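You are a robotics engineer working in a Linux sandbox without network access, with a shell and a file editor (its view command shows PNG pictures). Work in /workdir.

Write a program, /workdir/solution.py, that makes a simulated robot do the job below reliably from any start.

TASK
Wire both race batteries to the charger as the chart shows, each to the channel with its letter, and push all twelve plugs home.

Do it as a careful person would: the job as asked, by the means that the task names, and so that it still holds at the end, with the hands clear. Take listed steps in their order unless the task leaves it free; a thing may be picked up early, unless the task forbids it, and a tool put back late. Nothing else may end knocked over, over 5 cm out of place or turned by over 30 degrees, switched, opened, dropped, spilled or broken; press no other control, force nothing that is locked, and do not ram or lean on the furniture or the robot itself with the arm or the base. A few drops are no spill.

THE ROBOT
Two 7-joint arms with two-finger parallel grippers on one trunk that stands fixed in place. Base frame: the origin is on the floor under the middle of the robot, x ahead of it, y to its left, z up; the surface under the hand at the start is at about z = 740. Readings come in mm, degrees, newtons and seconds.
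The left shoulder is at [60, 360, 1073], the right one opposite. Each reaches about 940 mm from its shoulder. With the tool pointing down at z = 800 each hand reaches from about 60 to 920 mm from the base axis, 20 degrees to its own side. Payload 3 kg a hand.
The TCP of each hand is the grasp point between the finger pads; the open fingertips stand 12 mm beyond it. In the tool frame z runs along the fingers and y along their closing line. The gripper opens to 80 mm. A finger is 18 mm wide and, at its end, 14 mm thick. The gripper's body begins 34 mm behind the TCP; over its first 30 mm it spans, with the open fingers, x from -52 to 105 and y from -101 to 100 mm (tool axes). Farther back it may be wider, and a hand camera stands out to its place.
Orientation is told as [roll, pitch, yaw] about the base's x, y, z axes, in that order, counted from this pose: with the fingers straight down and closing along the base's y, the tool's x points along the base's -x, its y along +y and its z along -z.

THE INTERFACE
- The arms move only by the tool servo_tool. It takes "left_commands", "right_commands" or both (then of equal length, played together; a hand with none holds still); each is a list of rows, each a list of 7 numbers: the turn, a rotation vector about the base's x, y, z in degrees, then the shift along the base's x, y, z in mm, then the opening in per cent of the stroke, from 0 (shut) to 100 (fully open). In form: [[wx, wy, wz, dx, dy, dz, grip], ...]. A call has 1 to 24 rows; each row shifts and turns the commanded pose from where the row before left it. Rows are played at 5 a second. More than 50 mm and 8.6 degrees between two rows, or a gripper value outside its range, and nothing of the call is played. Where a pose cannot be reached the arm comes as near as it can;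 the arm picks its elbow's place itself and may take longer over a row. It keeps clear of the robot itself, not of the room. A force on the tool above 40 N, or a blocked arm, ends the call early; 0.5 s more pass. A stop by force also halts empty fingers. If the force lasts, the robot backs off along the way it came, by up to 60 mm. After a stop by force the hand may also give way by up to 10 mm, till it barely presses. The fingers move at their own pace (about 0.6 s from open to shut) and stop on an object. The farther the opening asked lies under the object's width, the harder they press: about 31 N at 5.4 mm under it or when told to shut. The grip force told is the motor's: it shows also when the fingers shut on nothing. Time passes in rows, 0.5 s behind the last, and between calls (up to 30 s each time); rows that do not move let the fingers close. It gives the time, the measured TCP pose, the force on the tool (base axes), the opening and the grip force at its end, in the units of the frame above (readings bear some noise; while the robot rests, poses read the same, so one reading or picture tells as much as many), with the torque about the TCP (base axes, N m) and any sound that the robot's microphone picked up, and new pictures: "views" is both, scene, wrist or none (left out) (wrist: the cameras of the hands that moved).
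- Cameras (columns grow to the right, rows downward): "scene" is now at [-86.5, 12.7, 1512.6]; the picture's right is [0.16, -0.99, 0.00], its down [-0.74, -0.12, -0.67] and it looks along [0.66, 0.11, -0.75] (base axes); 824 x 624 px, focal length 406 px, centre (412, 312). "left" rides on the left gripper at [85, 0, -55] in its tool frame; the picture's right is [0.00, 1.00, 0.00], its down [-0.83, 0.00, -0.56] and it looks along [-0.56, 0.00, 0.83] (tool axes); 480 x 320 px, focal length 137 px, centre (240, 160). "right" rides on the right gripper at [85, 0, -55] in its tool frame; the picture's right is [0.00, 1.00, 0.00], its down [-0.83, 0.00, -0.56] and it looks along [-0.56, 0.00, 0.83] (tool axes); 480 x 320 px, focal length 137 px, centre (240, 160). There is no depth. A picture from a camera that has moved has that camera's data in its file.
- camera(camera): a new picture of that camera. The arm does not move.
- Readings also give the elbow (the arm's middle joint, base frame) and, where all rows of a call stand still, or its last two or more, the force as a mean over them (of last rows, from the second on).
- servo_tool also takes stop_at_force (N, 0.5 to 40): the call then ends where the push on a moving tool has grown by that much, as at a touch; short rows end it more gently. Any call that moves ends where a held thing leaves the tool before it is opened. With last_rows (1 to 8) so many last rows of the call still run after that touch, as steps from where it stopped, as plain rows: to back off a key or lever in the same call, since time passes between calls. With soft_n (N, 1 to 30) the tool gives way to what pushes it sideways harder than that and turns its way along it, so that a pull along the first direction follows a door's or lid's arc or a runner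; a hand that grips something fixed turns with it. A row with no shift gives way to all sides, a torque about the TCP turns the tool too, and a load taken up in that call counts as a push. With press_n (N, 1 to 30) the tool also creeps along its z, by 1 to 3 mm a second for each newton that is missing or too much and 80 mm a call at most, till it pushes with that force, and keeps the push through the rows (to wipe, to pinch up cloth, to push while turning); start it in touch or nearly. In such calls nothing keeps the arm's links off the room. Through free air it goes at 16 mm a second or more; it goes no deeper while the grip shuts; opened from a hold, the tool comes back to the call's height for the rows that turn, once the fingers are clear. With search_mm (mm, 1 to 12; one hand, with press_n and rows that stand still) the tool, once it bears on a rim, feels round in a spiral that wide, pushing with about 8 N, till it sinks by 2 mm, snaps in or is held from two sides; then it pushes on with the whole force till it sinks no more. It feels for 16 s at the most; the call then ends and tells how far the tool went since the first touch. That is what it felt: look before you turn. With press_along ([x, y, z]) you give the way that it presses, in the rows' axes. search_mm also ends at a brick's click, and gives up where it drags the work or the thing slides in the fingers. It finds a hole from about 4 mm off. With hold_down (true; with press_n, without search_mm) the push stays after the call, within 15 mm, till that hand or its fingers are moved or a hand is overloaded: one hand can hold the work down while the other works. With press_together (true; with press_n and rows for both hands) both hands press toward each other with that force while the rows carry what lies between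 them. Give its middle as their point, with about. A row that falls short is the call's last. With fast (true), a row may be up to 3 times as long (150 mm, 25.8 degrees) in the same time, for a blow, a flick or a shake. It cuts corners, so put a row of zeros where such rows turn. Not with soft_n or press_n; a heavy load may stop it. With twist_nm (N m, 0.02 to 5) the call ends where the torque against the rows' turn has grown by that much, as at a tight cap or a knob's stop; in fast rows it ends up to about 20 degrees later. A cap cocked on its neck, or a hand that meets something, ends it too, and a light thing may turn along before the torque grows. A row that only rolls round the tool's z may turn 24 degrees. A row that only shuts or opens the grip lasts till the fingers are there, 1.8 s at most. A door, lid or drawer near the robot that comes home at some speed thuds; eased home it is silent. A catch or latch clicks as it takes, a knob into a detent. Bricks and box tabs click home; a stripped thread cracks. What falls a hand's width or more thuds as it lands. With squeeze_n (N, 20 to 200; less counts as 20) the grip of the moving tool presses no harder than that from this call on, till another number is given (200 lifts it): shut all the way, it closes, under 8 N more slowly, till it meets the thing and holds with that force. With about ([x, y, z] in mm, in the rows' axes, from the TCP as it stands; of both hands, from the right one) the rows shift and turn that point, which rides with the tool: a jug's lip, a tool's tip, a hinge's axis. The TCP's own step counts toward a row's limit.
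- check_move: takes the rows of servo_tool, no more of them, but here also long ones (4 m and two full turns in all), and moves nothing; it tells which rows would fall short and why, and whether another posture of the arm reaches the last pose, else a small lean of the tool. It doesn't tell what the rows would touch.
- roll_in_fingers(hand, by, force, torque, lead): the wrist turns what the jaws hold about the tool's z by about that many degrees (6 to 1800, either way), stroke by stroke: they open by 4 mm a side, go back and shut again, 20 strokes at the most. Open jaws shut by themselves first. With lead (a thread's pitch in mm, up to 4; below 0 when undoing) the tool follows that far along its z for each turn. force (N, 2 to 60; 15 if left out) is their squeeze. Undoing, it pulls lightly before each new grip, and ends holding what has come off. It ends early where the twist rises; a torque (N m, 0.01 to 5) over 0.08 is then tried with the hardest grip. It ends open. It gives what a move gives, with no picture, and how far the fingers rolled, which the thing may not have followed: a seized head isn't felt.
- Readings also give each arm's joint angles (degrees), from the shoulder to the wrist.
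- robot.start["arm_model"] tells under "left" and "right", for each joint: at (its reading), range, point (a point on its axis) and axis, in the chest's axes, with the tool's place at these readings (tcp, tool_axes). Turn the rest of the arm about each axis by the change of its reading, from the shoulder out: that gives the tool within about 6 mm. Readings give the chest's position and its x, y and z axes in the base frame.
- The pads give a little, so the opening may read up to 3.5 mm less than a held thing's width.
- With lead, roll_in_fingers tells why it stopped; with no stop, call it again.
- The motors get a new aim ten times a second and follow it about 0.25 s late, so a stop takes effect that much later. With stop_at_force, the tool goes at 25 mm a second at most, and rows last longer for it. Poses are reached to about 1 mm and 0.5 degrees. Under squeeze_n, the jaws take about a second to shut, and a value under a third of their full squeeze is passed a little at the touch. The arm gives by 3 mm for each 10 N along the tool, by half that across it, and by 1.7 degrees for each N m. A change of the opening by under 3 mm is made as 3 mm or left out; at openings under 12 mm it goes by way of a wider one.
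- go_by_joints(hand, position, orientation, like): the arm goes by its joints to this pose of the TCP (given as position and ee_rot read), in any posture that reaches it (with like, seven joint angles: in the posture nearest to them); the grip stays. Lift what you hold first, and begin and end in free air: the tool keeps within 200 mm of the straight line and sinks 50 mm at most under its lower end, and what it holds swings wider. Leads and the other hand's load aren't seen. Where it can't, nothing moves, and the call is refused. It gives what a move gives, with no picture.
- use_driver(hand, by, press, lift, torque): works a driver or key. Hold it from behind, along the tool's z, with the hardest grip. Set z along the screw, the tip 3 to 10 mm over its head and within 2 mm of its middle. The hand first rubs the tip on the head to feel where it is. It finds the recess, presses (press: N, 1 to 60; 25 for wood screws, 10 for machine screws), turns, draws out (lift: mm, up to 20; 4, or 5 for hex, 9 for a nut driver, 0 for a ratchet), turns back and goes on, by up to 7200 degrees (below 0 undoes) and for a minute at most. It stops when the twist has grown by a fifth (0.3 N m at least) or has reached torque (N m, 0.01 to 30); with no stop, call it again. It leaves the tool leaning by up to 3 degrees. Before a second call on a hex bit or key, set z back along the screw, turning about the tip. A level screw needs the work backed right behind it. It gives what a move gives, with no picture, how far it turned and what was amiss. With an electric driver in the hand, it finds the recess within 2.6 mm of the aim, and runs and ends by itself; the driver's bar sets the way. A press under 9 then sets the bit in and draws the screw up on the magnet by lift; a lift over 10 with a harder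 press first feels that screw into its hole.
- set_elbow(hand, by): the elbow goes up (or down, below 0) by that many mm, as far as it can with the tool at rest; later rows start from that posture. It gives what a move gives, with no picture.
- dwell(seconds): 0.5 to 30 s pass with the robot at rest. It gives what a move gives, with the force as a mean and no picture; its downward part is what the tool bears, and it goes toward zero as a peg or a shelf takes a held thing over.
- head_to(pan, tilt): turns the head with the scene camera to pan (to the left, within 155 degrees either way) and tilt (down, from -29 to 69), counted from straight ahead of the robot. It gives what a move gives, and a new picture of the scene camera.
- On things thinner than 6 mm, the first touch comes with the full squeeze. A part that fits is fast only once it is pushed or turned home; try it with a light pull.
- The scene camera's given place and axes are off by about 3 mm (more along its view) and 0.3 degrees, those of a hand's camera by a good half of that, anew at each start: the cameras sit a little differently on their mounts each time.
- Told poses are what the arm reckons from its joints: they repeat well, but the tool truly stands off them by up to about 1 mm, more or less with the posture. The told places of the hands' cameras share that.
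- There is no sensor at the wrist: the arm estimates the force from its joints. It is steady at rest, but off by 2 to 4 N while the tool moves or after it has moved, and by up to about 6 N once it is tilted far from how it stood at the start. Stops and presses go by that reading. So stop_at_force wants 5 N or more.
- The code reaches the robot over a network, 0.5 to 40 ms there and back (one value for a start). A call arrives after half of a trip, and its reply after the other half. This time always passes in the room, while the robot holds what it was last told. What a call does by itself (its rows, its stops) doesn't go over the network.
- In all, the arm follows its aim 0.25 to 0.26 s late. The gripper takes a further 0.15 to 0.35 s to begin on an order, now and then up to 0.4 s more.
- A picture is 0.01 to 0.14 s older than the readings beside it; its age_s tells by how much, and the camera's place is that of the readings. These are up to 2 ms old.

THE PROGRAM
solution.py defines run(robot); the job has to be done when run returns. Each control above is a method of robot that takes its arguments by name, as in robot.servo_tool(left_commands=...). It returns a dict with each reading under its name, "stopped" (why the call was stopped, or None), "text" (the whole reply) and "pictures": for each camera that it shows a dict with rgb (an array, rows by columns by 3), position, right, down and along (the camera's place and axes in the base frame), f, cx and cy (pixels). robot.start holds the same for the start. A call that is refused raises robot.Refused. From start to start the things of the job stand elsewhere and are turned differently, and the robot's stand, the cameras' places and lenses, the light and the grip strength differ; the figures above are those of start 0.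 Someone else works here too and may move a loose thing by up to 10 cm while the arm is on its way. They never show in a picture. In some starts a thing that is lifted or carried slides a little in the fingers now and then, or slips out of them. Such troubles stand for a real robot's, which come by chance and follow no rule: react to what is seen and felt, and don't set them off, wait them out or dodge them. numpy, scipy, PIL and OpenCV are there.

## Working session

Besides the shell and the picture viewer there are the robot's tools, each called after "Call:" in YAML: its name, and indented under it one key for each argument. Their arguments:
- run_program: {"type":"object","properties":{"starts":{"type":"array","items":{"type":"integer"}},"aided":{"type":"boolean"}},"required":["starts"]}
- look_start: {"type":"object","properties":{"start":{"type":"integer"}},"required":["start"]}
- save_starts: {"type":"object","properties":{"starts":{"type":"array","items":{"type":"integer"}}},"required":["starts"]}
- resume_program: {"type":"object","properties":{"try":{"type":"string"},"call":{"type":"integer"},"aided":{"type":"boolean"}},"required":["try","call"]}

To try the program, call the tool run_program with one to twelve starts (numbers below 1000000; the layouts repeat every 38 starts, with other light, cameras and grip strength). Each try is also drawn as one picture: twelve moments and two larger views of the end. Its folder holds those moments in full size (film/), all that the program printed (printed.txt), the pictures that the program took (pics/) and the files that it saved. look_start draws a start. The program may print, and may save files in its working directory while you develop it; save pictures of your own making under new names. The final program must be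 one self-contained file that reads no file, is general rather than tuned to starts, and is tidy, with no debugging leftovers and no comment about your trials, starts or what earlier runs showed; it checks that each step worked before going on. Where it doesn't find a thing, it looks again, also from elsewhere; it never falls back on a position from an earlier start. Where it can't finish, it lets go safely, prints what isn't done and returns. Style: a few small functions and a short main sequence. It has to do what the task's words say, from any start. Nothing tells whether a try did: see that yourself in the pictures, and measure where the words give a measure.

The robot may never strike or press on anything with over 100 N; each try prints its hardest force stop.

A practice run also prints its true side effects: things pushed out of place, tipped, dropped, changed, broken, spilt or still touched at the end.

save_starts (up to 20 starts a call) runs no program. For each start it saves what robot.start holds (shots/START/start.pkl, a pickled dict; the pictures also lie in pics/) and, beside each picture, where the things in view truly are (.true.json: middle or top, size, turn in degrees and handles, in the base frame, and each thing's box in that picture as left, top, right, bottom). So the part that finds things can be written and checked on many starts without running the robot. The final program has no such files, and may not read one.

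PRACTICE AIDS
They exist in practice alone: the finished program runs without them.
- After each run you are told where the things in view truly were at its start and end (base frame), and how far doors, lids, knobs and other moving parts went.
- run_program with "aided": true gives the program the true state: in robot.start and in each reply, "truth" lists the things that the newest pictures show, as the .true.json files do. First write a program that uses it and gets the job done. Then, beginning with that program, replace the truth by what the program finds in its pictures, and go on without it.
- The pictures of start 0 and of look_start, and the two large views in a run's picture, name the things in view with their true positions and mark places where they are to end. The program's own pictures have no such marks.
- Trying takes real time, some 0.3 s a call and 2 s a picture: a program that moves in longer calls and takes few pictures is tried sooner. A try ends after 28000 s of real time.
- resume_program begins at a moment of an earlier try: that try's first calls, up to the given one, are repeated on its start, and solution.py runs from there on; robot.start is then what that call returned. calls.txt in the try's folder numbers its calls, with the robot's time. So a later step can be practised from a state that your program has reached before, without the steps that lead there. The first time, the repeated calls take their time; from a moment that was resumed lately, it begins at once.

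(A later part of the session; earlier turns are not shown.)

View /workdir/v/a.png

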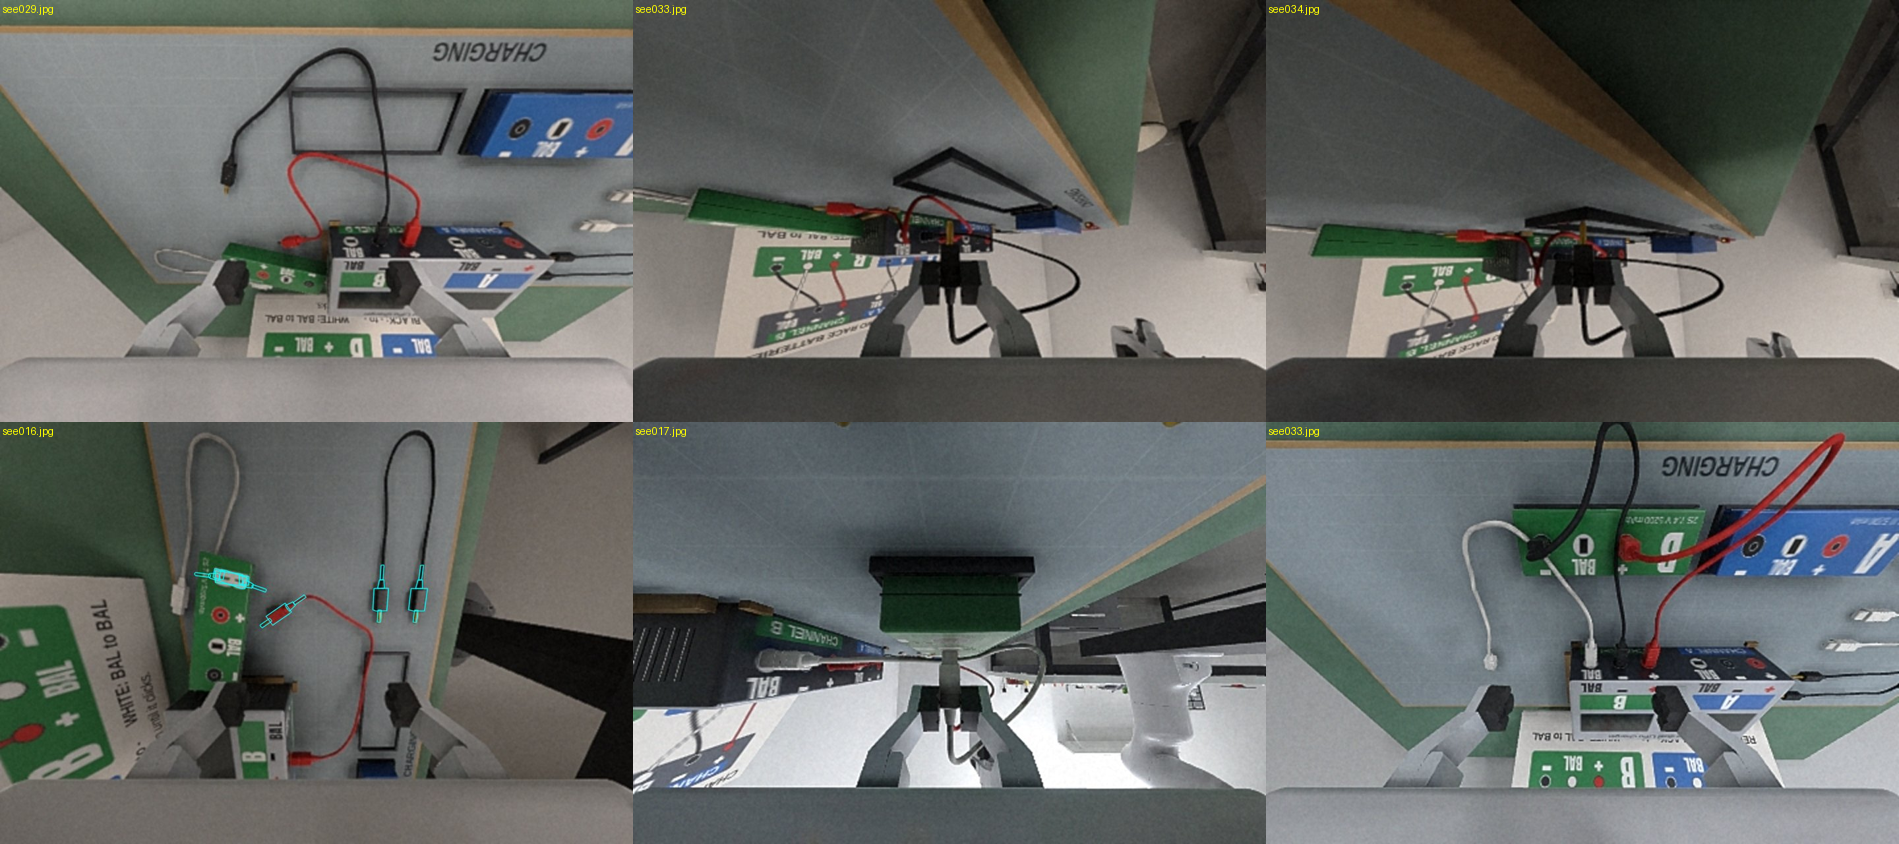

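```bash
cd /workdir; ls; ls dev; wc -l dev/*.py; cat dev/p1_geo.py dev/p2_view.py
```

```text
dev
dev_old1
dev_old2
pics
runs
shots
solution.py
start0
v
build.py
dbg.py
e1.py
e2.py
e3.py
e4.py
e5.py
e6.py
e7.py
e8.py
geo.py
lib0.py
log.sh
mont.py
moved.py
off.py
opts.py
p1_geo.py
p2_view.py
p3_plug.py
p4_hand.py
p5_plan.py
p6_task.py
t1.py
t2.py
t3.py
t_coarse.py
   12 dev/build.py
   54 dev/dbg.py
   21 dev/e1.py
   18 dev/e2.py
   18 dev/e3.py
   20 dev/e4.py
   30 dev/e5.py
   45 dev/e6.py
   14 dev/e7.py
   12 dev/e8.py
   19 dev/geo.py
   53 dev/lib0.py
   15 dev/mont.py
   12 dev/moved.py
   21 dev/off.py
    2 dev/opts.py
  190 dev/p1_geo.py
  176 dev/p2_view.py
  131 dev/p3_plug.py
  112 dev/p4_hand.py
  119 dev/p5_plan.py
  295 dev/p6_task.py
   17 dev/t1.py
   17 dev/t2.py
   18 dev/t3.py
   17 dev/t_coarse.py
 1458 total
"""Wire two race batteries to the duo charger and push all twelve plugs home.

Each hand wires the battery on its own side. The charger ends go in first, while the other
hand holds the charger down; then the loose ends are taken with a leaning hand and stood
upright in the battery. Lengths are in mm, angles in degrees and forces in newtons.
A tool pose is (x, y, z, yaw, pitch, roll); pitch turns the tool about the fingers' closing line.
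"""
import itertools
from contextlib import contextmanager
from dataclasses import dataclass, replace

import cv2
import numpy as np
from scipy import ndimage
from scipy.optimize import least_squares, minimize
from scipy.spatial.transform import Rotation

UP = np.array([0.0, 0.0, 1.0])
COLOURS = ("red", "black", "white")

# The things of the job, each in its own frame.
TABLE_HEIGHT, BOARD_THICKNESS = 740.0, 9.0
SOCKET_HEIGHT = {"A": 25.0, "B": 25.0, "charger": 32.0}
BATTERY_SOCKETS = {"red": 32.0, "white": 0.0, "black": -32.0}
CHANNEL_SOCKETS = {"A": {"red": 92.0, "black": 60.0, "white": 28.0},
                   "B": {"red": -28.0, "black": -60.0, "white": -92.0}}
BATTERY_BOX = ((-24, -52, -25), (24, 88, 0))
TRAY_BOX = ((-30, -58, -25), (30, 94, -17))
CHARGER_BOX = ((0, -113, -32), (105, 113, 25))
CHOCK_BOX = ((-8, -124, -32), (112, 124, -22))
PLUG_BODY, PLUG_HALF_HEIGHT, PLUG_TAIL = 24.0, 5.5, 33.0
NOSE = {"red": 14.0, "black": 14.0, "white": 8.0}
CABLE_REACH = 265.0


class Trouble(Exception):
    """A step did not work."""


# ---------------------------------------------------------------- geometry

def turn(yaw, pitch=0.0):
    """Rotation by pitch about y, then by yaw about z."""
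    a, b = np.radians(yaw), np.radians(pitch)
    ca, sa, cb, sb = np.cos(a), np.sin(a), np.cos(b), np.sin(b)
    return np.array([[ca * cb, -sa, ca * sb], [sa * cb, ca, sa * sb], [-sb, 0.0, cb]])


def tool_axes(pose):
    return Rotation.from_euler("ZXY", pose[[3, 5, 4]], degrees=True).as_matrix() * [-1, 1, -1]


def wrap(angle):
    return (angle + 180.0) % 360.0 - 180.0


def shifted(pose, by):
    return np.r_[pose[:3] + by, pose[3:]]


def raised(pose, height):
    return shifted(pose, UP * max(height - pose[2], 0))


def backed(pose, by):
    """A pose drawn back along the fingers."""
    return shifted(pose, -by * tool_axes(pose)[:, 2])


def corners(low, high):
    return np.array(list(itertools.product(*zip(low, high))), float)


@dataclass
class Frame:
    """A place with a heading and a pitch. A plug's has its origin at the shoulder, x to the tip."""
    at: np.ndarray
    yaw: float = 0.0
    pitch: float = 0.0

    @property
    def axes(self):
        return turn(self.yaw, self.pitch)

    def outward(self, points):
        return self.at + np.asarray(points, float) @ self.axes.T

    def inward(self, points):
        return (np.asarray(points, float) - self.at) @ self.axes


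@dataclass
class Box:
    frame: Frame
    low: tuple
    high: tuple

    def distance(self, points):
        local = self.frame.inward(points)
        out = np.maximum(np.subtract(self.low, local), local - self.high)
        return np.linalg.norm(np.maximum(out, 0), axis=-1) + np.minimum(out.max(-1), 0)

    def corners(self):
        return self.frame.outward(corners(self.low, self.high))


def swivelled(plug, yaw, pitch=0.0):
    """A plug turned by these angles about the middle of its body."""
    middle = Frame(plug.outward([-PLUG_BODY / 2, 0, 0]), plug.yaw + yaw, plug.pitch + pitch)
    return replace(middle, at=middle.outward([PLUG_BODY / 2, 0, 0]))


def plug_box(plug, colour):
    return Box(plug, (-PLUG_TAIL, -6, -6), (NOSE[colour], 6, 6))


class Bench:
    """Where the batteries and the charger are, and which plugs are home."""

    def __init__(self, parts, home):
        self.parts, self.home = dict(parts), home

    @property
    def mat(self):
        return self.parts["A"].at[2] - SOCKET_HEIGHT["A"]

    @property
    def safe(self):
        """A height at which a hand clears everything on the board."""
        return self.mat + 125.0

    @property
    def board(self):
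        """The middle of the mat, reckoned from the two batteries."""
        a, b = self.parts["A"], self.parts["B"]
        middle = Frame((a.at + b.at) / 2, (a.yaw + b.yaw) / 2)
        return Frame(middle.outward([86, 18, -SOCKET_HEIGHT["A"]]), middle.yaw)

    def socket(self, part, letter, colour):
        """The frame that a plug has when it is home in this socket."""
        frame = self.parts[part]
        if part == "charger":
            return Frame(frame.outward([0, CHANNEL_SOCKETS[letter][colour], 0]), frame.yaw)
        return Frame(frame.outward([0, BATTERY_SOCKETS[colour], 0]), frame.yaw + 90, 90.0)

    def sockets(self, part):
        return [(part, letter, colour) for letter in "AB" for colour in COLOURS if part in (letter, "charger")]

    def bodies(self):
        charger = self.parts["charger"]
        return ([Box(self.parts[letter], *box) for letter in "AB" for box in (BATTERY_BOX, TRAY_BOX)]
                + [Box(charger, *CHARGER_BOX), Box(charger, *CHOCK_BOX)])

    def seated(self):
        return [Box(self.socket(*key), (-PLUG_TAIL, -6, -6), (0, 6, 6)) for key in self.home]

    def chart(self):
        return Box(Frame(self.board.outward([178, 0, -BOARD_THICKNESS]), self.board.yaw, 22.0), (0, -280, 0), (150, 280, 330))

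    def obstacles(self):
        table = Box(self.board, (-300, -600, -100), (400, 600, -BOARD_THICKNESS))
        board = Box(self.board, (-156, -400, -100), (156, 400, 0))
        return [table, board, self.chart()] + self.bodies() + self.seated()


def surface(low, high, step=8.0):
    """Points on the faces of a box."""
    lines = [np.linspace(a, b, int(np.ceil((b - a) / step)) + 1) for a, b in zip(low, high)]
    grid = np.stack(np.meshgrid(*lines, indexing="ij"), -1).reshape(-1, 3)
    return grid[np.any((grid == low) | (grid == high), axis=1)]


HAND_BODY = np.vstack([
    surface((-22, -102, -70), (22, 102, -35), 11), surface((-32, -102, -102), (32, 102, -70), 16),
    surface((-52, -35, -102), (-22, 35, -44), 12), surface((-50, -50, -210), (50, 50, -102), 25),
    Frame(np.array([84.5, 0, -55]), 0, -34).outward(surface((-13, -22, -22), (13, 22, 0))),
    surface((40, -8, -105), (90, 8, -85), 16)])
FINGER = np.vstack([surface((-9, 0, -6), (9, 14, 12), 5), surface((-10, 2, -20), (10, 21, -10)),
                    surface((-10, 4, -35), (10, 27, -24))])


def finger_points(gap):
    finger = FINGER + [0, gap / 2, 0]
    return np.vstack([finger, finger * [1, -1, 1]])


def clearance(points, poses, boxes):
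    """The least distance between tool points, carried through these poses, and the boxes."""
    world = np.vstack([pose[:3] + points @ tool_axes(pose).T for pose in poses])
    return min(box.distance(world).min() for box in boxes)


# ---------------------------------------------------------------- pictures

class View:
    """A picture and its camera. A hand's picture also knows the tool's pose and the finger gap."""

    def __init__(self, picture, hand=None):
        self.rgb = np.asarray(picture["rgb"], np.float32)
        self.f, self.centre = picture["f"], np.array([picture["cx"], picture["cy"]]) - 0.5
        self.told = (np.array(picture["position"], float),
                     np.stack([picture["right"], picture["down"], picture["along"]], 1))
        self.at, self.axes = self.told
        self.signs = None
        if hand is not None:
            self.tcp, self.tool, self.gap = hand.at, hand.axes, hand.gap
            self.correct(hand.mount)

    def correct(self, mount):
        """Allow for the camera's shift and turn on its mount, both in the camera's own axes."""
        at, axes = self.told
        self.at = at + axes @ mount[:3]
        self.axes = axes @ Rotation.from_rotvec(mount[3:], degrees=True).as_matrix()

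    def pixel(self, points):
        local = (points - self.at) @ self.axes
        return self.centre + self.f * local[..., :2] / np.maximum(local[..., 2:], 5.0)

    def sample(self, image, points):
        """The image's values where a grid of points appears; zero outside the picture."""
        pixel = np.clip(self.pixel(points), -9, 9999).astype(np.float32)
        return cv2.remap(image, pixel[..., 0], pixel[..., 1], cv2.INTER_LINEAR)

    def cover(self, *shapes):
        """The pixels that these convex shapes hide."""
        mask = np.zeros(self.rgb.shape[:2], np.uint8)
        for points in shapes:
            cv2.fillConvexPoly(mask, cv2.convexHull(np.rint(self.pixel(points)).astype(np.int32)), 1)
        return mask > 0

    def own_hand(self, margin=2.0):
        side = self.gap / 2
        finger = np.vstack([corners((-9 - margin, side - 1, -8), (9 + margin, side + 14 + margin, 12 + margin)),
                            corners((-11, side + 3, -36), (11, side + 28, -30))])
        shapes = (finger, finger * [1, -1, 1], corners((-25, -104, -50), (23, 104, -34)))
        return self.cover(*[self.tcp + shape @ self.tool.T for shape in shapes])


def plane(frame, xs, ys):
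    """A grid of points in a frame's x-y plane; rows run along x."""
    x, y = np.meshgrid(xs, ys, indexing="ij")
    return frame.outward(np.stack([x, y, 0 * x], -1))


def spot_batteries(view, mat):
    """Rough frames of both batteries from a wide view: the nearest blue and green bars."""
    grid = plane(Frame(UP * (mat + SOCKET_HEIGHT["A"])), np.arange(300, 1000, 3), np.arange(-700, 700, 3))
    r, g, b = np.moveaxis(np.log(view.sample(view.rgb, grid) + 8), -1, 0)
    found = {}
    for letter, mask in (("A", (b - r > 0.55) & (b - g > 0.2)), ("B", (g - r > 0.5) & (g - b > 0.3))):
        labels, count = ndimage.label(ndimage.binary_closing(mask, iterations=2))
        blobs = [grid[labels == k] for k in range(1, count + 1)]
        bars = [blob.mean(0) for blob in blobs if 250 < len(blob) < 1400 and np.ptp(blob[:, 1]) > 100]
        if not bars:
            return None
        found[letter] = min(bars, key=lambda point: point[0])
    across = found["A"] - found["B"]
    if not 130 < np.linalg.norm(across) < 260:
        return None
    yaw = (np.degrees(np.arctan2(across[1], across[0])) % 180.0) - 90.0
    return {letter: Frame(Frame(point, yaw).outward([10, -16, 0]), yaw) for letter, point in found.items()}


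PAINT = {"red": (160, 35, 30), "black": (20, 20, 22), "white": (178, 180, 177),
         "A": (33, 80, 142), "B": (32, 110, 52), "charger": (36, 41, 48)}


def socket_pattern(part, colour, step):
    """How a socket looks from straight in front; columns run along the slot."""
    line = (np.arange(4 * int(19 / step)) + 0.5) * step / 4
    along, across = np.meshgrid(line - line.mean(), line - line.mean())
    radius = np.hypot(along, across)
    image = np.full(radius.shape + (3,), PAINT[part], np.float32)
    image[radius < 8.0] = PAINT["white"]
    if colour == "white":
        image[(abs(along) < 5.2) & (abs(across) < 3.0)] = PAINT["black"]
    else:
        image[(radius < 7.6) & (radius > 3.1)] = PAINT[colour]
        image[radius < 2.5] = PAINT["black"]
    return cv2.GaussianBlur(cv2.resize(image, None, fx=0.25, fy=0.25, interpolation=cv2.INTER_AREA), (0, 0), 0.6 / step)


def socket_match(view, socket, part, colour, reach, step=0.5):
    """How well a socket's pattern fits at each point of its face within reach, and those points."""
    pattern = socket_pattern(part, colour, step)
    line = np.arange(len(pattern) + 2 * int(reach / step)) * step
    along, across = np.meshgrid(line - line.mean(), line - line.mean())
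    grid = socket.outward(np.stack([0 * along, along, across], -1))
    match = cv2.matchTemplate(view.sample(view.rgb, grid), pattern, cv2.TM_CCOEFF_NORMED)
    return match, ndimage.uniform_filter(grid, (2, 2, 1))[len(pattern) // 2:, len(pattern) // 2:]


def sight_socket(view, socket, part, colour, reach):
    """The pixel of a socket's middle, or None where it is not plainly seen."""
    sight = socket.at - view.at
    if sight @ socket.axes[:, 0] < 0.33 * np.linalg.norm(sight) or np.linalg.norm(sight) > 270:
        return None
    match, grid = socket_match(view, socket, part, colour, reach)
    row, column = np.unravel_index(match.argmax(), match.shape)
    if match.max() < 0.72 or min(row, column) == 0 or max(row, column) == len(match) - 1:
        return None
    point = grid[row, column].copy()
    for (before, best, after), way in ((match[row - 1:row + 2, column], grid[1, 0] - grid[0, 0]),
                                       (match[row, column - 1:column + 2], grid[0, 1] - grid[0, 0])):
        point += way * 0.5 * (before - after) / min(before - 2 * best + after, -1e-6)
    return view.pixel(point)


def marks(bench, part):
    """The empty sockets of a part that stand out from their ground."""
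    return [key for key in bench.sockets(part) if key not in bench.home and (part, key[2]) != ("charger", "black")]


def search_part(bench, part, view, reach):
    """Move a part's frame to where its red and white sockets fit best, within reach of where it was."""
    start = bench.parts[part]
    redness = np.log(view.rgb[..., 0] + 8) - np.log(view.rgb[..., 1] + 8)
    maps = {"red": np.clip(redness / 0.6, 0, 1), "black": np.clip(1 - view.rgb.max(-1) / 80, 0, 1),
            "white": np.clip(view.rgb.min(-1) / 110, 0, 1)}
    ring = [(np.cos(a), np.sin(a)) for a in np.arange(8) * np.pi / 4]
    line = np.arange(-reach, reach + 1, 1.5)
    shifts = plane(Frame(np.zeros(3)), line, line)
    best = (-np.inf, start)
    for yaw in start.yaw + np.arange(-6, 7, 2.0):
        bench.parts[part] = Frame(start.at, yaw)
        score = 0
        for key in marks(bench, part):
            socket = bench.socket(*key)
            for (radius, weight), (c, s) in itertools.product(((6.0, 1.0), (10.5, -1.0)), ring):
                score = score + weight * view.sample(maps[key[2]], socket.outward([0, radius * c, radius * s]) + shifts)
        if np.max(score) > best[0]:
            best = (np.max(score), Frame(start.at + shifts.reshape(-1, 3)[np.argmax(score)], yaw))
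    bench.parts[part] = best[1]


def fit_parts(bench, groups, views, mount=None, reach=6.0):
    """Move each group of parts as one piece to fit its sockets in these views.

    Given a mount, fit it and the mat's height too. Returns how many sightings of each group agree with the fit.
    """
    sightings = [(view, key, sight_socket(view, bench.socket(*key), part, key[2], reach))
                 for view in views for part in bench.parts for key in marks(bench, part)]
    sightings = [sighting for sighting in sightings if sighting[2] is not None]
    before = dict(bench.parts)
    spread = np.array([12.0, 8.0, 1.5] * len(groups) + ([] if mount is None else [2, 2, 2.5, 0.25, 0.25, 0.25, 4]))
    start = np.zeros(len(spread))
    if mount is not None:
        start[-7:-1] = mount

    def misfit(values):
        rise = 0.0 if mount is None else values[-1]
        for group, (x, y, yaw) in zip(groups, values[:3 * len(groups)].reshape(-1, 3)):
            middle = np.mean([before[part].at for part in group], axis=0)
            moved = Frame(middle + [x, y, rise], yaw)
            bench.parts.update({part: Frame(moved.outward(before[part].at - middle), before[part].yaw + yaw) for part in group})
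        if mount is not None:
            mount[:] = values[-7:-1]
            for view in views:
                view.correct(mount)
        errors = [(view.pixel(bench.socket(*key).at) - pixel) / 0.4 for view, key, pixel in sightings]
        return np.concatenate(errors + [values / spread])

    errors = misfit(least_squares(misfit, start, loss="soft_l1").x)[:2 * len(sightings)].reshape(-1, 2)
    agree = [key[0] for (_, key, _), error in zip(sightings, errors) if np.linalg.norm(error) < 4]
    DEBUG.append(("fit", [(key[0][0] + key[1] + key[2][0], (0.4 * error).round(1).tolist()) for (_, key, _), error in zip(sightings, errors)]))  #dbg
    return [sum(part in group for part in agree) for group in groups]
```

```bash
cd /workdir; cat dev/p3_plug.py dev/p4_hand.py
```

```text
# ---------------------------------------------------------------- finding plugs

def on_board(view, bench, low, high):
    """The pixels whose rays meet the mat's plane between these bounds."""
    rows, columns = np.indices(view.rgb.shape[:2])
    rays = np.dstack([columns - view.centre[0], rows - view.centre[1], np.full(rows.shape, view.f)]) @ view.axes.T
    points = bench.board.inward(view.at + rays * (view.at[2] - bench.mat) / np.maximum(-rays[..., 2:], 1e-3))
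    return np.all((points[..., :2] > low) & (points[..., :2] < high), axis=-1)


def colour_signs(view, bench):
    """For each plug colour and for gold, an image from -1 (not that colour) to 1; 0 where it can't be told."""
    if view.signs is None:
        log = np.log(view.rgb + 6)
        hand = view.own_hand()
        bodies = view.cover(*[box.corners() for box in bench.bodies() + bench.seated()])
        mat = on_board(view, bench, (-140, -380), (140, 380)) & ~(hand | bodies)
        log -= np.median(log[mat if mat.sum() > 500 else ~hand], axis=0)
        soft = cv2.GaussianBlur(log, (0, 0), 1.0)
        plain = ((np.ptp(soft, axis=-1) < 0.09) & (abs(soft.mean(-1)) < 0.5) & ~(hand | bodies)).astype(np.float32)
        light = cv2.GaussianBlur(plain * log.mean(-1), (0, 0), 12) / (cv2.GaussianBlur(plain, (0, 0), 12) + 0.01)
        r, g, b = np.moveaxis(log, -1, 0) - light
        tint = soft[..., 0] - soft[..., 1]
        signs = {"red": (r - g - 0.5) / 0.3,
                 "black": np.min([(9 * np.clip(tint, -0.025, 0.08) - g - 0.58) / 0.25, (-0.1 - g) / 0.12, (0.35 - r + g) / 0.1], 0),
                 "white": np.minimum((r - 0.6 * b - 0.09) / 0.09, (0.42 - np.maximum(r - b, r - g)) / 0.1),
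                 "gold": np.minimum(r - b - 0.28, g - b - 0.17) / 0.15}
        view.signs = {name: np.where(hand | bodies, 0, np.clip(sign, -1, 1)).astype(np.float32)
                      for name, sign in signs.items()}
    return view.signs


def plug_shapes(colour):
    """The convex pieces of a plug: body, tail, a stub of cable and nose."""
    ring = np.array([(0, np.cos(a), np.sin(a)) for a in np.arange(6) * np.pi / 3])
    body = corners((-PLUG_BODY, -6, -PLUG_HALF_HEIGHT), (0, 6, PLUG_HALF_HEIGHT))
    tail = np.vstack([3.8 * ring - [PLUG_BODY, 0, 0], 2.4 * ring - [PLUG_TAIL, 0, 0]])
    cable = np.vstack([1.6 * ring - [PLUG_TAIL, 0, 0], 1.6 * ring - [PLUG_TAIL + 15, 0, 0]])
    if colour == "white":
        return body, tail, cable, corners((0, -4.6, -2.7), (NOSE[colour], 4.6, 2.7))
    return body, tail, cable, np.vstack([2 * ring, 2 * ring + [NOSE[colour] - 0.5, 0, 0]])


def coverage(outline, pixels):
    """How much of each pixel lies inside the convex hull of some image points."""
    hull = cv2.convexHull(outline.astype(np.float32))[:, 0].astype(float)
    edges = np.roll(hull, -1, 0) - hull
    normals = edges[:, ::-1] * [-1, 1] / (np.linalg.norm(edges, axis=1, keepdims=True) + 1e-9)
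    depth = (pixels @ normals.T - (hull * normals).sum(1)).min(1)
    return np.clip(0.5 + depth / 1.5, 0, 1)


def plug_scorer(view, bench, colour, near):
    """A function that tells which share of a plug's outline in this view is filled with the right colours.

    A patch of the colour that is much wider than a plug scores less.
    """
    signs, shapes = colour_signs(view, bench), plug_shapes(colour)
    region = view.cover(near.outward(corners((-56, -17, -9), (24, 17, 15))))
    pixels = np.argwhere(region)[:, ::-1].astype(float)
    own, gold = signs[colour][region], signs["gold"][region]
    full = cv2.contourArea(cv2.convexHull(view.pixel(near.outward(shapes[0])).astype(np.float32))) * 1.25 + 1
    beside = near.outward(np.linspace([(-24, y, 0) for y in (-36, -14, 14, 36)], [(0, y, 0) for y in (-36, -14, 14, 36)], 12))
    spill = np.maximum(view.sample(signs[colour], beside), 0).mean(0).reshape(2, 2).min(1).max()

    def score(plug):
        body, tail, cable, nose = (coverage(view.pixel(plug.outward(points)), pixels) for points in shapes)
        rest = np.maximum(np.maximum(body, tail), 0.7 * cable)
        if colour == "white":
            return np.maximum(rest, nose) @ own / full - spill
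        return (rest @ own + 2.5 * np.maximum(nose - rest, 0) @ gold) / full - spill
    return score


def fit_plug(views, bench, colour, guess):
    """The frame near a guess in which a plug fits these views best, and its score in each of them."""
    scorers = [plug_scorer(view, bench, colour, guess) for view in views]
    stiff = 0.002 if len(views) > 1 else 0.05

    def plug_at(v):
        return swivelled(replace(guess, at=guess.at + v[:3]), 3 * v[3], 3 * v[4])

    def cost(v):
        return stiff * (np.hypot(v[2], 0.5) + np.hypot(v[4], 0.5)) - np.mean([score(plug_at(v)) for score in scorers])

    simplex = np.vstack([np.zeros(5), 2.0 * np.eye(5)])
    best = minimize(cost, np.zeros(5), method="Nelder-Mead",
                    options={"initial_simplex": simplex, "xatol": 0.1, "fatol": 1e-3, "maxfev": 300})
    plug = plug_at(best.x)
    return plug, [score(plug) for score in scorers]


def plug_guesses(view, bench, colour, centre, reach, height):
    """Frames where a plug of this colour may lie, the likeliest first."""
    line = np.arange(-reach, reach + 1, 1.5)
    grid = plane(Frame(np.r_[centre[:2], height]), line, line)
    signs = colour_signs(view, bench)
    own, gold = ((view.sample(signs[name], grid) + 1) * (view.sample(abs(signs[name]) + 1, grid) > 1) / 2
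                 for name in (colour, "gold"))
    offsets = plane(Frame(np.zeros(3)), *[np.arange(-33, 34, 1.5)] * 2)
    yaws, scores = np.arange(0, 360, 10.0), []
    for yaw in yaws:
        x, y, _ = np.moveaxis(offsets @ turn(yaw), -1, 0)
        zones = ((abs(x) < 11) & (abs(y) < 5.5), (abs(x) < 12) & (abs(abs(y) - 13) < 2.5), (abs(x + 21) < 8) & (abs(y) < 2),
                 (abs(x + 25) < 5) & (abs(abs(y) - 6.5) < 1.5), (abs(x - 27) < 4) & (abs(y) < 4), (abs(x - 19) < 6) & (abs(y) < 2))
        body, flanks, tail, neck, ahead, pin = (zone.astype(np.float32) / zone.sum() for zone in zones)
        score = cv2.filter2D(own, -1, body - 0.5 * flanks + 0.15 * (tail - neck - ahead))
        scores.append(score if colour == "white" else score + cv2.filter2D(gold, -1, 0.25 * pin))
    best, which = np.max(scores, 0), np.argmax(scores, 0)
    x, y, _ = np.moveaxis(bench.board.inward(grid), -1, 0)
    peaks = np.argwhere((best == ndimage.maximum_filter(best, 11)) & (best > 0.5) & (x > -165) & (x < 148) & (abs(y) < 430))
    peaks = sorted(map(tuple, peaks), key=lambda peak: -best[peak])[:6]
    return [Frame(grid[peak], yaws[which[peak]]) for peak in peaks]


def find_plugs(view, bench, colour, centre, reach):
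    """The loose plugs of one colour that a view shows within reach of a point, each with its score."""
    found = []
    for middle in plug_guesses(view, bench, colour, centre, reach, bench.mat + PLUG_HALF_HEIGHT):
        shoulder = PLUG_BODY / 2 - (NOSE[colour] / 3 if colour == "white" else 0)
        guesses = [Frame(Frame(middle.at, yaw).outward([shoulder, 0, 0]), yaw) for yaw in (middle.yaw, middle.yaw + 180)]
        fits = [fit_plug([view], bench, colour, guess) for guess in guesses
                if plug_scorer(view, bench, colour, guess)(guess) > -0.1]
        if fits:
            plug, (score,) = max(fits, key=lambda fit: fit[1])
            DEBUG.append(("plug", colour, plug.outward([-9.5 if colour != "white" else -12.5, 0, 0]).round(1), round(wrap(plug.yaw)), np.round([f[1][0] for f in fits], 2).tolist()))  #dbg
            if score > 0.42 and abs(bench.board.inward(plug.at)[0]) < 162 and all(np.linalg.norm(plug.at - other.at) > 9 for _, other in found):
                found.append((score, plug))
    return found


# ---------------------------------------------------------------- moving a hand

class Hand:
    """One arm: its last readings, the pose that it was last told, and its moves."""

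    def __init__(self, robot, side):
        self.robot, self.side = robot, side
        self.sign = 1 if side == "left" else -1
        self.mount = np.zeros(6)
        self.clicked = False
        self.read(robot.start)
        self.grip = 100.0
        self.resync()

    def read(self, reply):
        self.at = np.array(reply[f"{self.side}_position"], float)
        self.axes = Rotation.from_euler("xyz", reply[f"{self.side}_ee_rot"], degrees=True).as_matrix() * [-1, 1, -1]
        self.gap = reply[f"{self.side}_finger_gap"]
        self.force = np.array(reply[f"{self.side}_wrist_force"], float)
        self.clicked |= "snap" in str(reply.get("heard"))
        self.clock = reply["clock"]  #dbg
        if reply.get("heard") not in (None, "snap") or (reply.get("stopped") and "as much as was asked" not in reply["stopped"]): note("  !", self.side, reply["clock"], "heard", reply.get("heard"), str(reply.get("stopped"))[11:85], self.at, self.force)  #dbg

    def resync(self):
        """Take the measured pose as the one that the next rows start from."""
        yaw, roll, pitch = Rotation.from_matrix(self.axes * [-1, 1, -1]).as_euler("ZXY", degrees=True)
        self.aim = self.wound(np.r_[self.at, yaw, pitch, roll])

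    def wound(self, pose):
        """The same pose, with its yaw counted within the wrist's range."""
        middle = -60.0 * self.sign
        return np.r_[pose[:3], middle + wrap(pose[3] - middle), pose[4:]]

    def steps(self, path, pace, swing=7.0):
        poses = []
        for start, end in zip([self.aim, *path], path):
            change = end - start
            count = int(np.ceil(max(np.linalg.norm(change[:3]) / pace, np.linalg.norm(change[3:]) / swing, 0.1)))
            poses += [start + change * k / count for k in range(1, count + 1)]
        return poses

    def commands(self, poses):
        rows, at, axes = [], self.aim[:3], tool_axes(self.aim)
        for pose in poses:
            turned = Rotation.from_matrix(tool_axes(pose) @ axes.T).as_rotvec(degrees=True)
            rows.append(np.r_[turned, pose[:3] - at, self.grip].tolist())
            at, axes = pose[:3], tool_axes(pose)
        return {f"{self.side}_commands": rows}

    def reaches(self, *path):
        reply = self.robot.check_move(**self.commands(self.steps(path, 400.0, 70.0)[:24]))
        if "every row is in reach" not in reply["text"]: note("   unreachable", reply["text"][:110])  #dbg
        return "every row is in reach" in reply["text"]

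    def play(self, poses, **options):
        """Go through these poses, one to a row. Returns whether nothing stopped the hand."""
        for first in range(0, len(poses), 24):
            part = poses[first:first + 24]
            reply = self.robot.servo_tool(**self.commands(part), **options)
            self.read(reply)
            self.aim = part[-1]
            off = np.degrees(Rotation.from_matrix(self.axes @ tool_axes(self.aim).T).magnitude())
            if reply["stopped"] or "press_n" in options or np.linalg.norm(self.at - self.aim[:3]) > 14 or off > 5:
                if not reply["stopped"] and "press_n" not in options: note("   short", self.aim, self.at, round(off, 1))  #dbg
                self.resync()
                return False
        return True

    def move(self, *path, pace=40.0):
        if not self.play(self.steps(path, pace)):
            raise Trouble(f"the {self.side} hand was stopped on its way")

    def settle(self, pose):
        """Go to a pose and take out what the arm misses it by."""
        self.move(pose, pace=20.0)
        if np.linalg.norm(pose[:3] - self.at) > 0.4:
            self.move(shifted(self.aim, pose[:3] - self.at))

    def feel(self, shift, force, pace=3.0):
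        """Shift the tool slowly till it meets this force. Returns whether it went the whole way."""
        return self.play(self.steps([shifted(self.aim, shift)], pace), stop_at_force=force)

    def press(self, direction, force, **options):
        self.play([self.aim] * 3, press_n=force, press_along=[float(part) for part in direction], **options)

    def jaws(self, gap):
        self.grip = gap / 0.8
        self.play([self.aim])

    def look(self):
        self.play([self.aim])
        return View(self.robot.camera(camera=self.side)["pictures"][self.side], self)

    def rise(self, height):
        """Go up to a height in free air. Where a lead catches the hand, slip out of it sideways."""
        for heading in (90, 180, -90, 0):
            if self.aim[2] > height - 1 or self.feel(UP * (height - self.aim[2]), 9.0, pace=5.0):
                return self.resync()
            note("   caught", self.clock, self.at, self.force)  #dbg
            self.feel(-12 * UP, 9.0, pace=5.0)
            self.feel(45 * turn(heading * self.sign)[:, 0], 9.0, pace=5.0)
        raise Trouble(f"the {self.side} hand is caught")

    def travel(self, pose, height, pace=40.0):
        """Go to a pose by way of a safe height."""
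        self.move(*self.route(self.aim, pose, height), pace=pace)

    @staticmethod
    def route(start, end, height):
        return [raised(start, height), raised(end, height), end]
```

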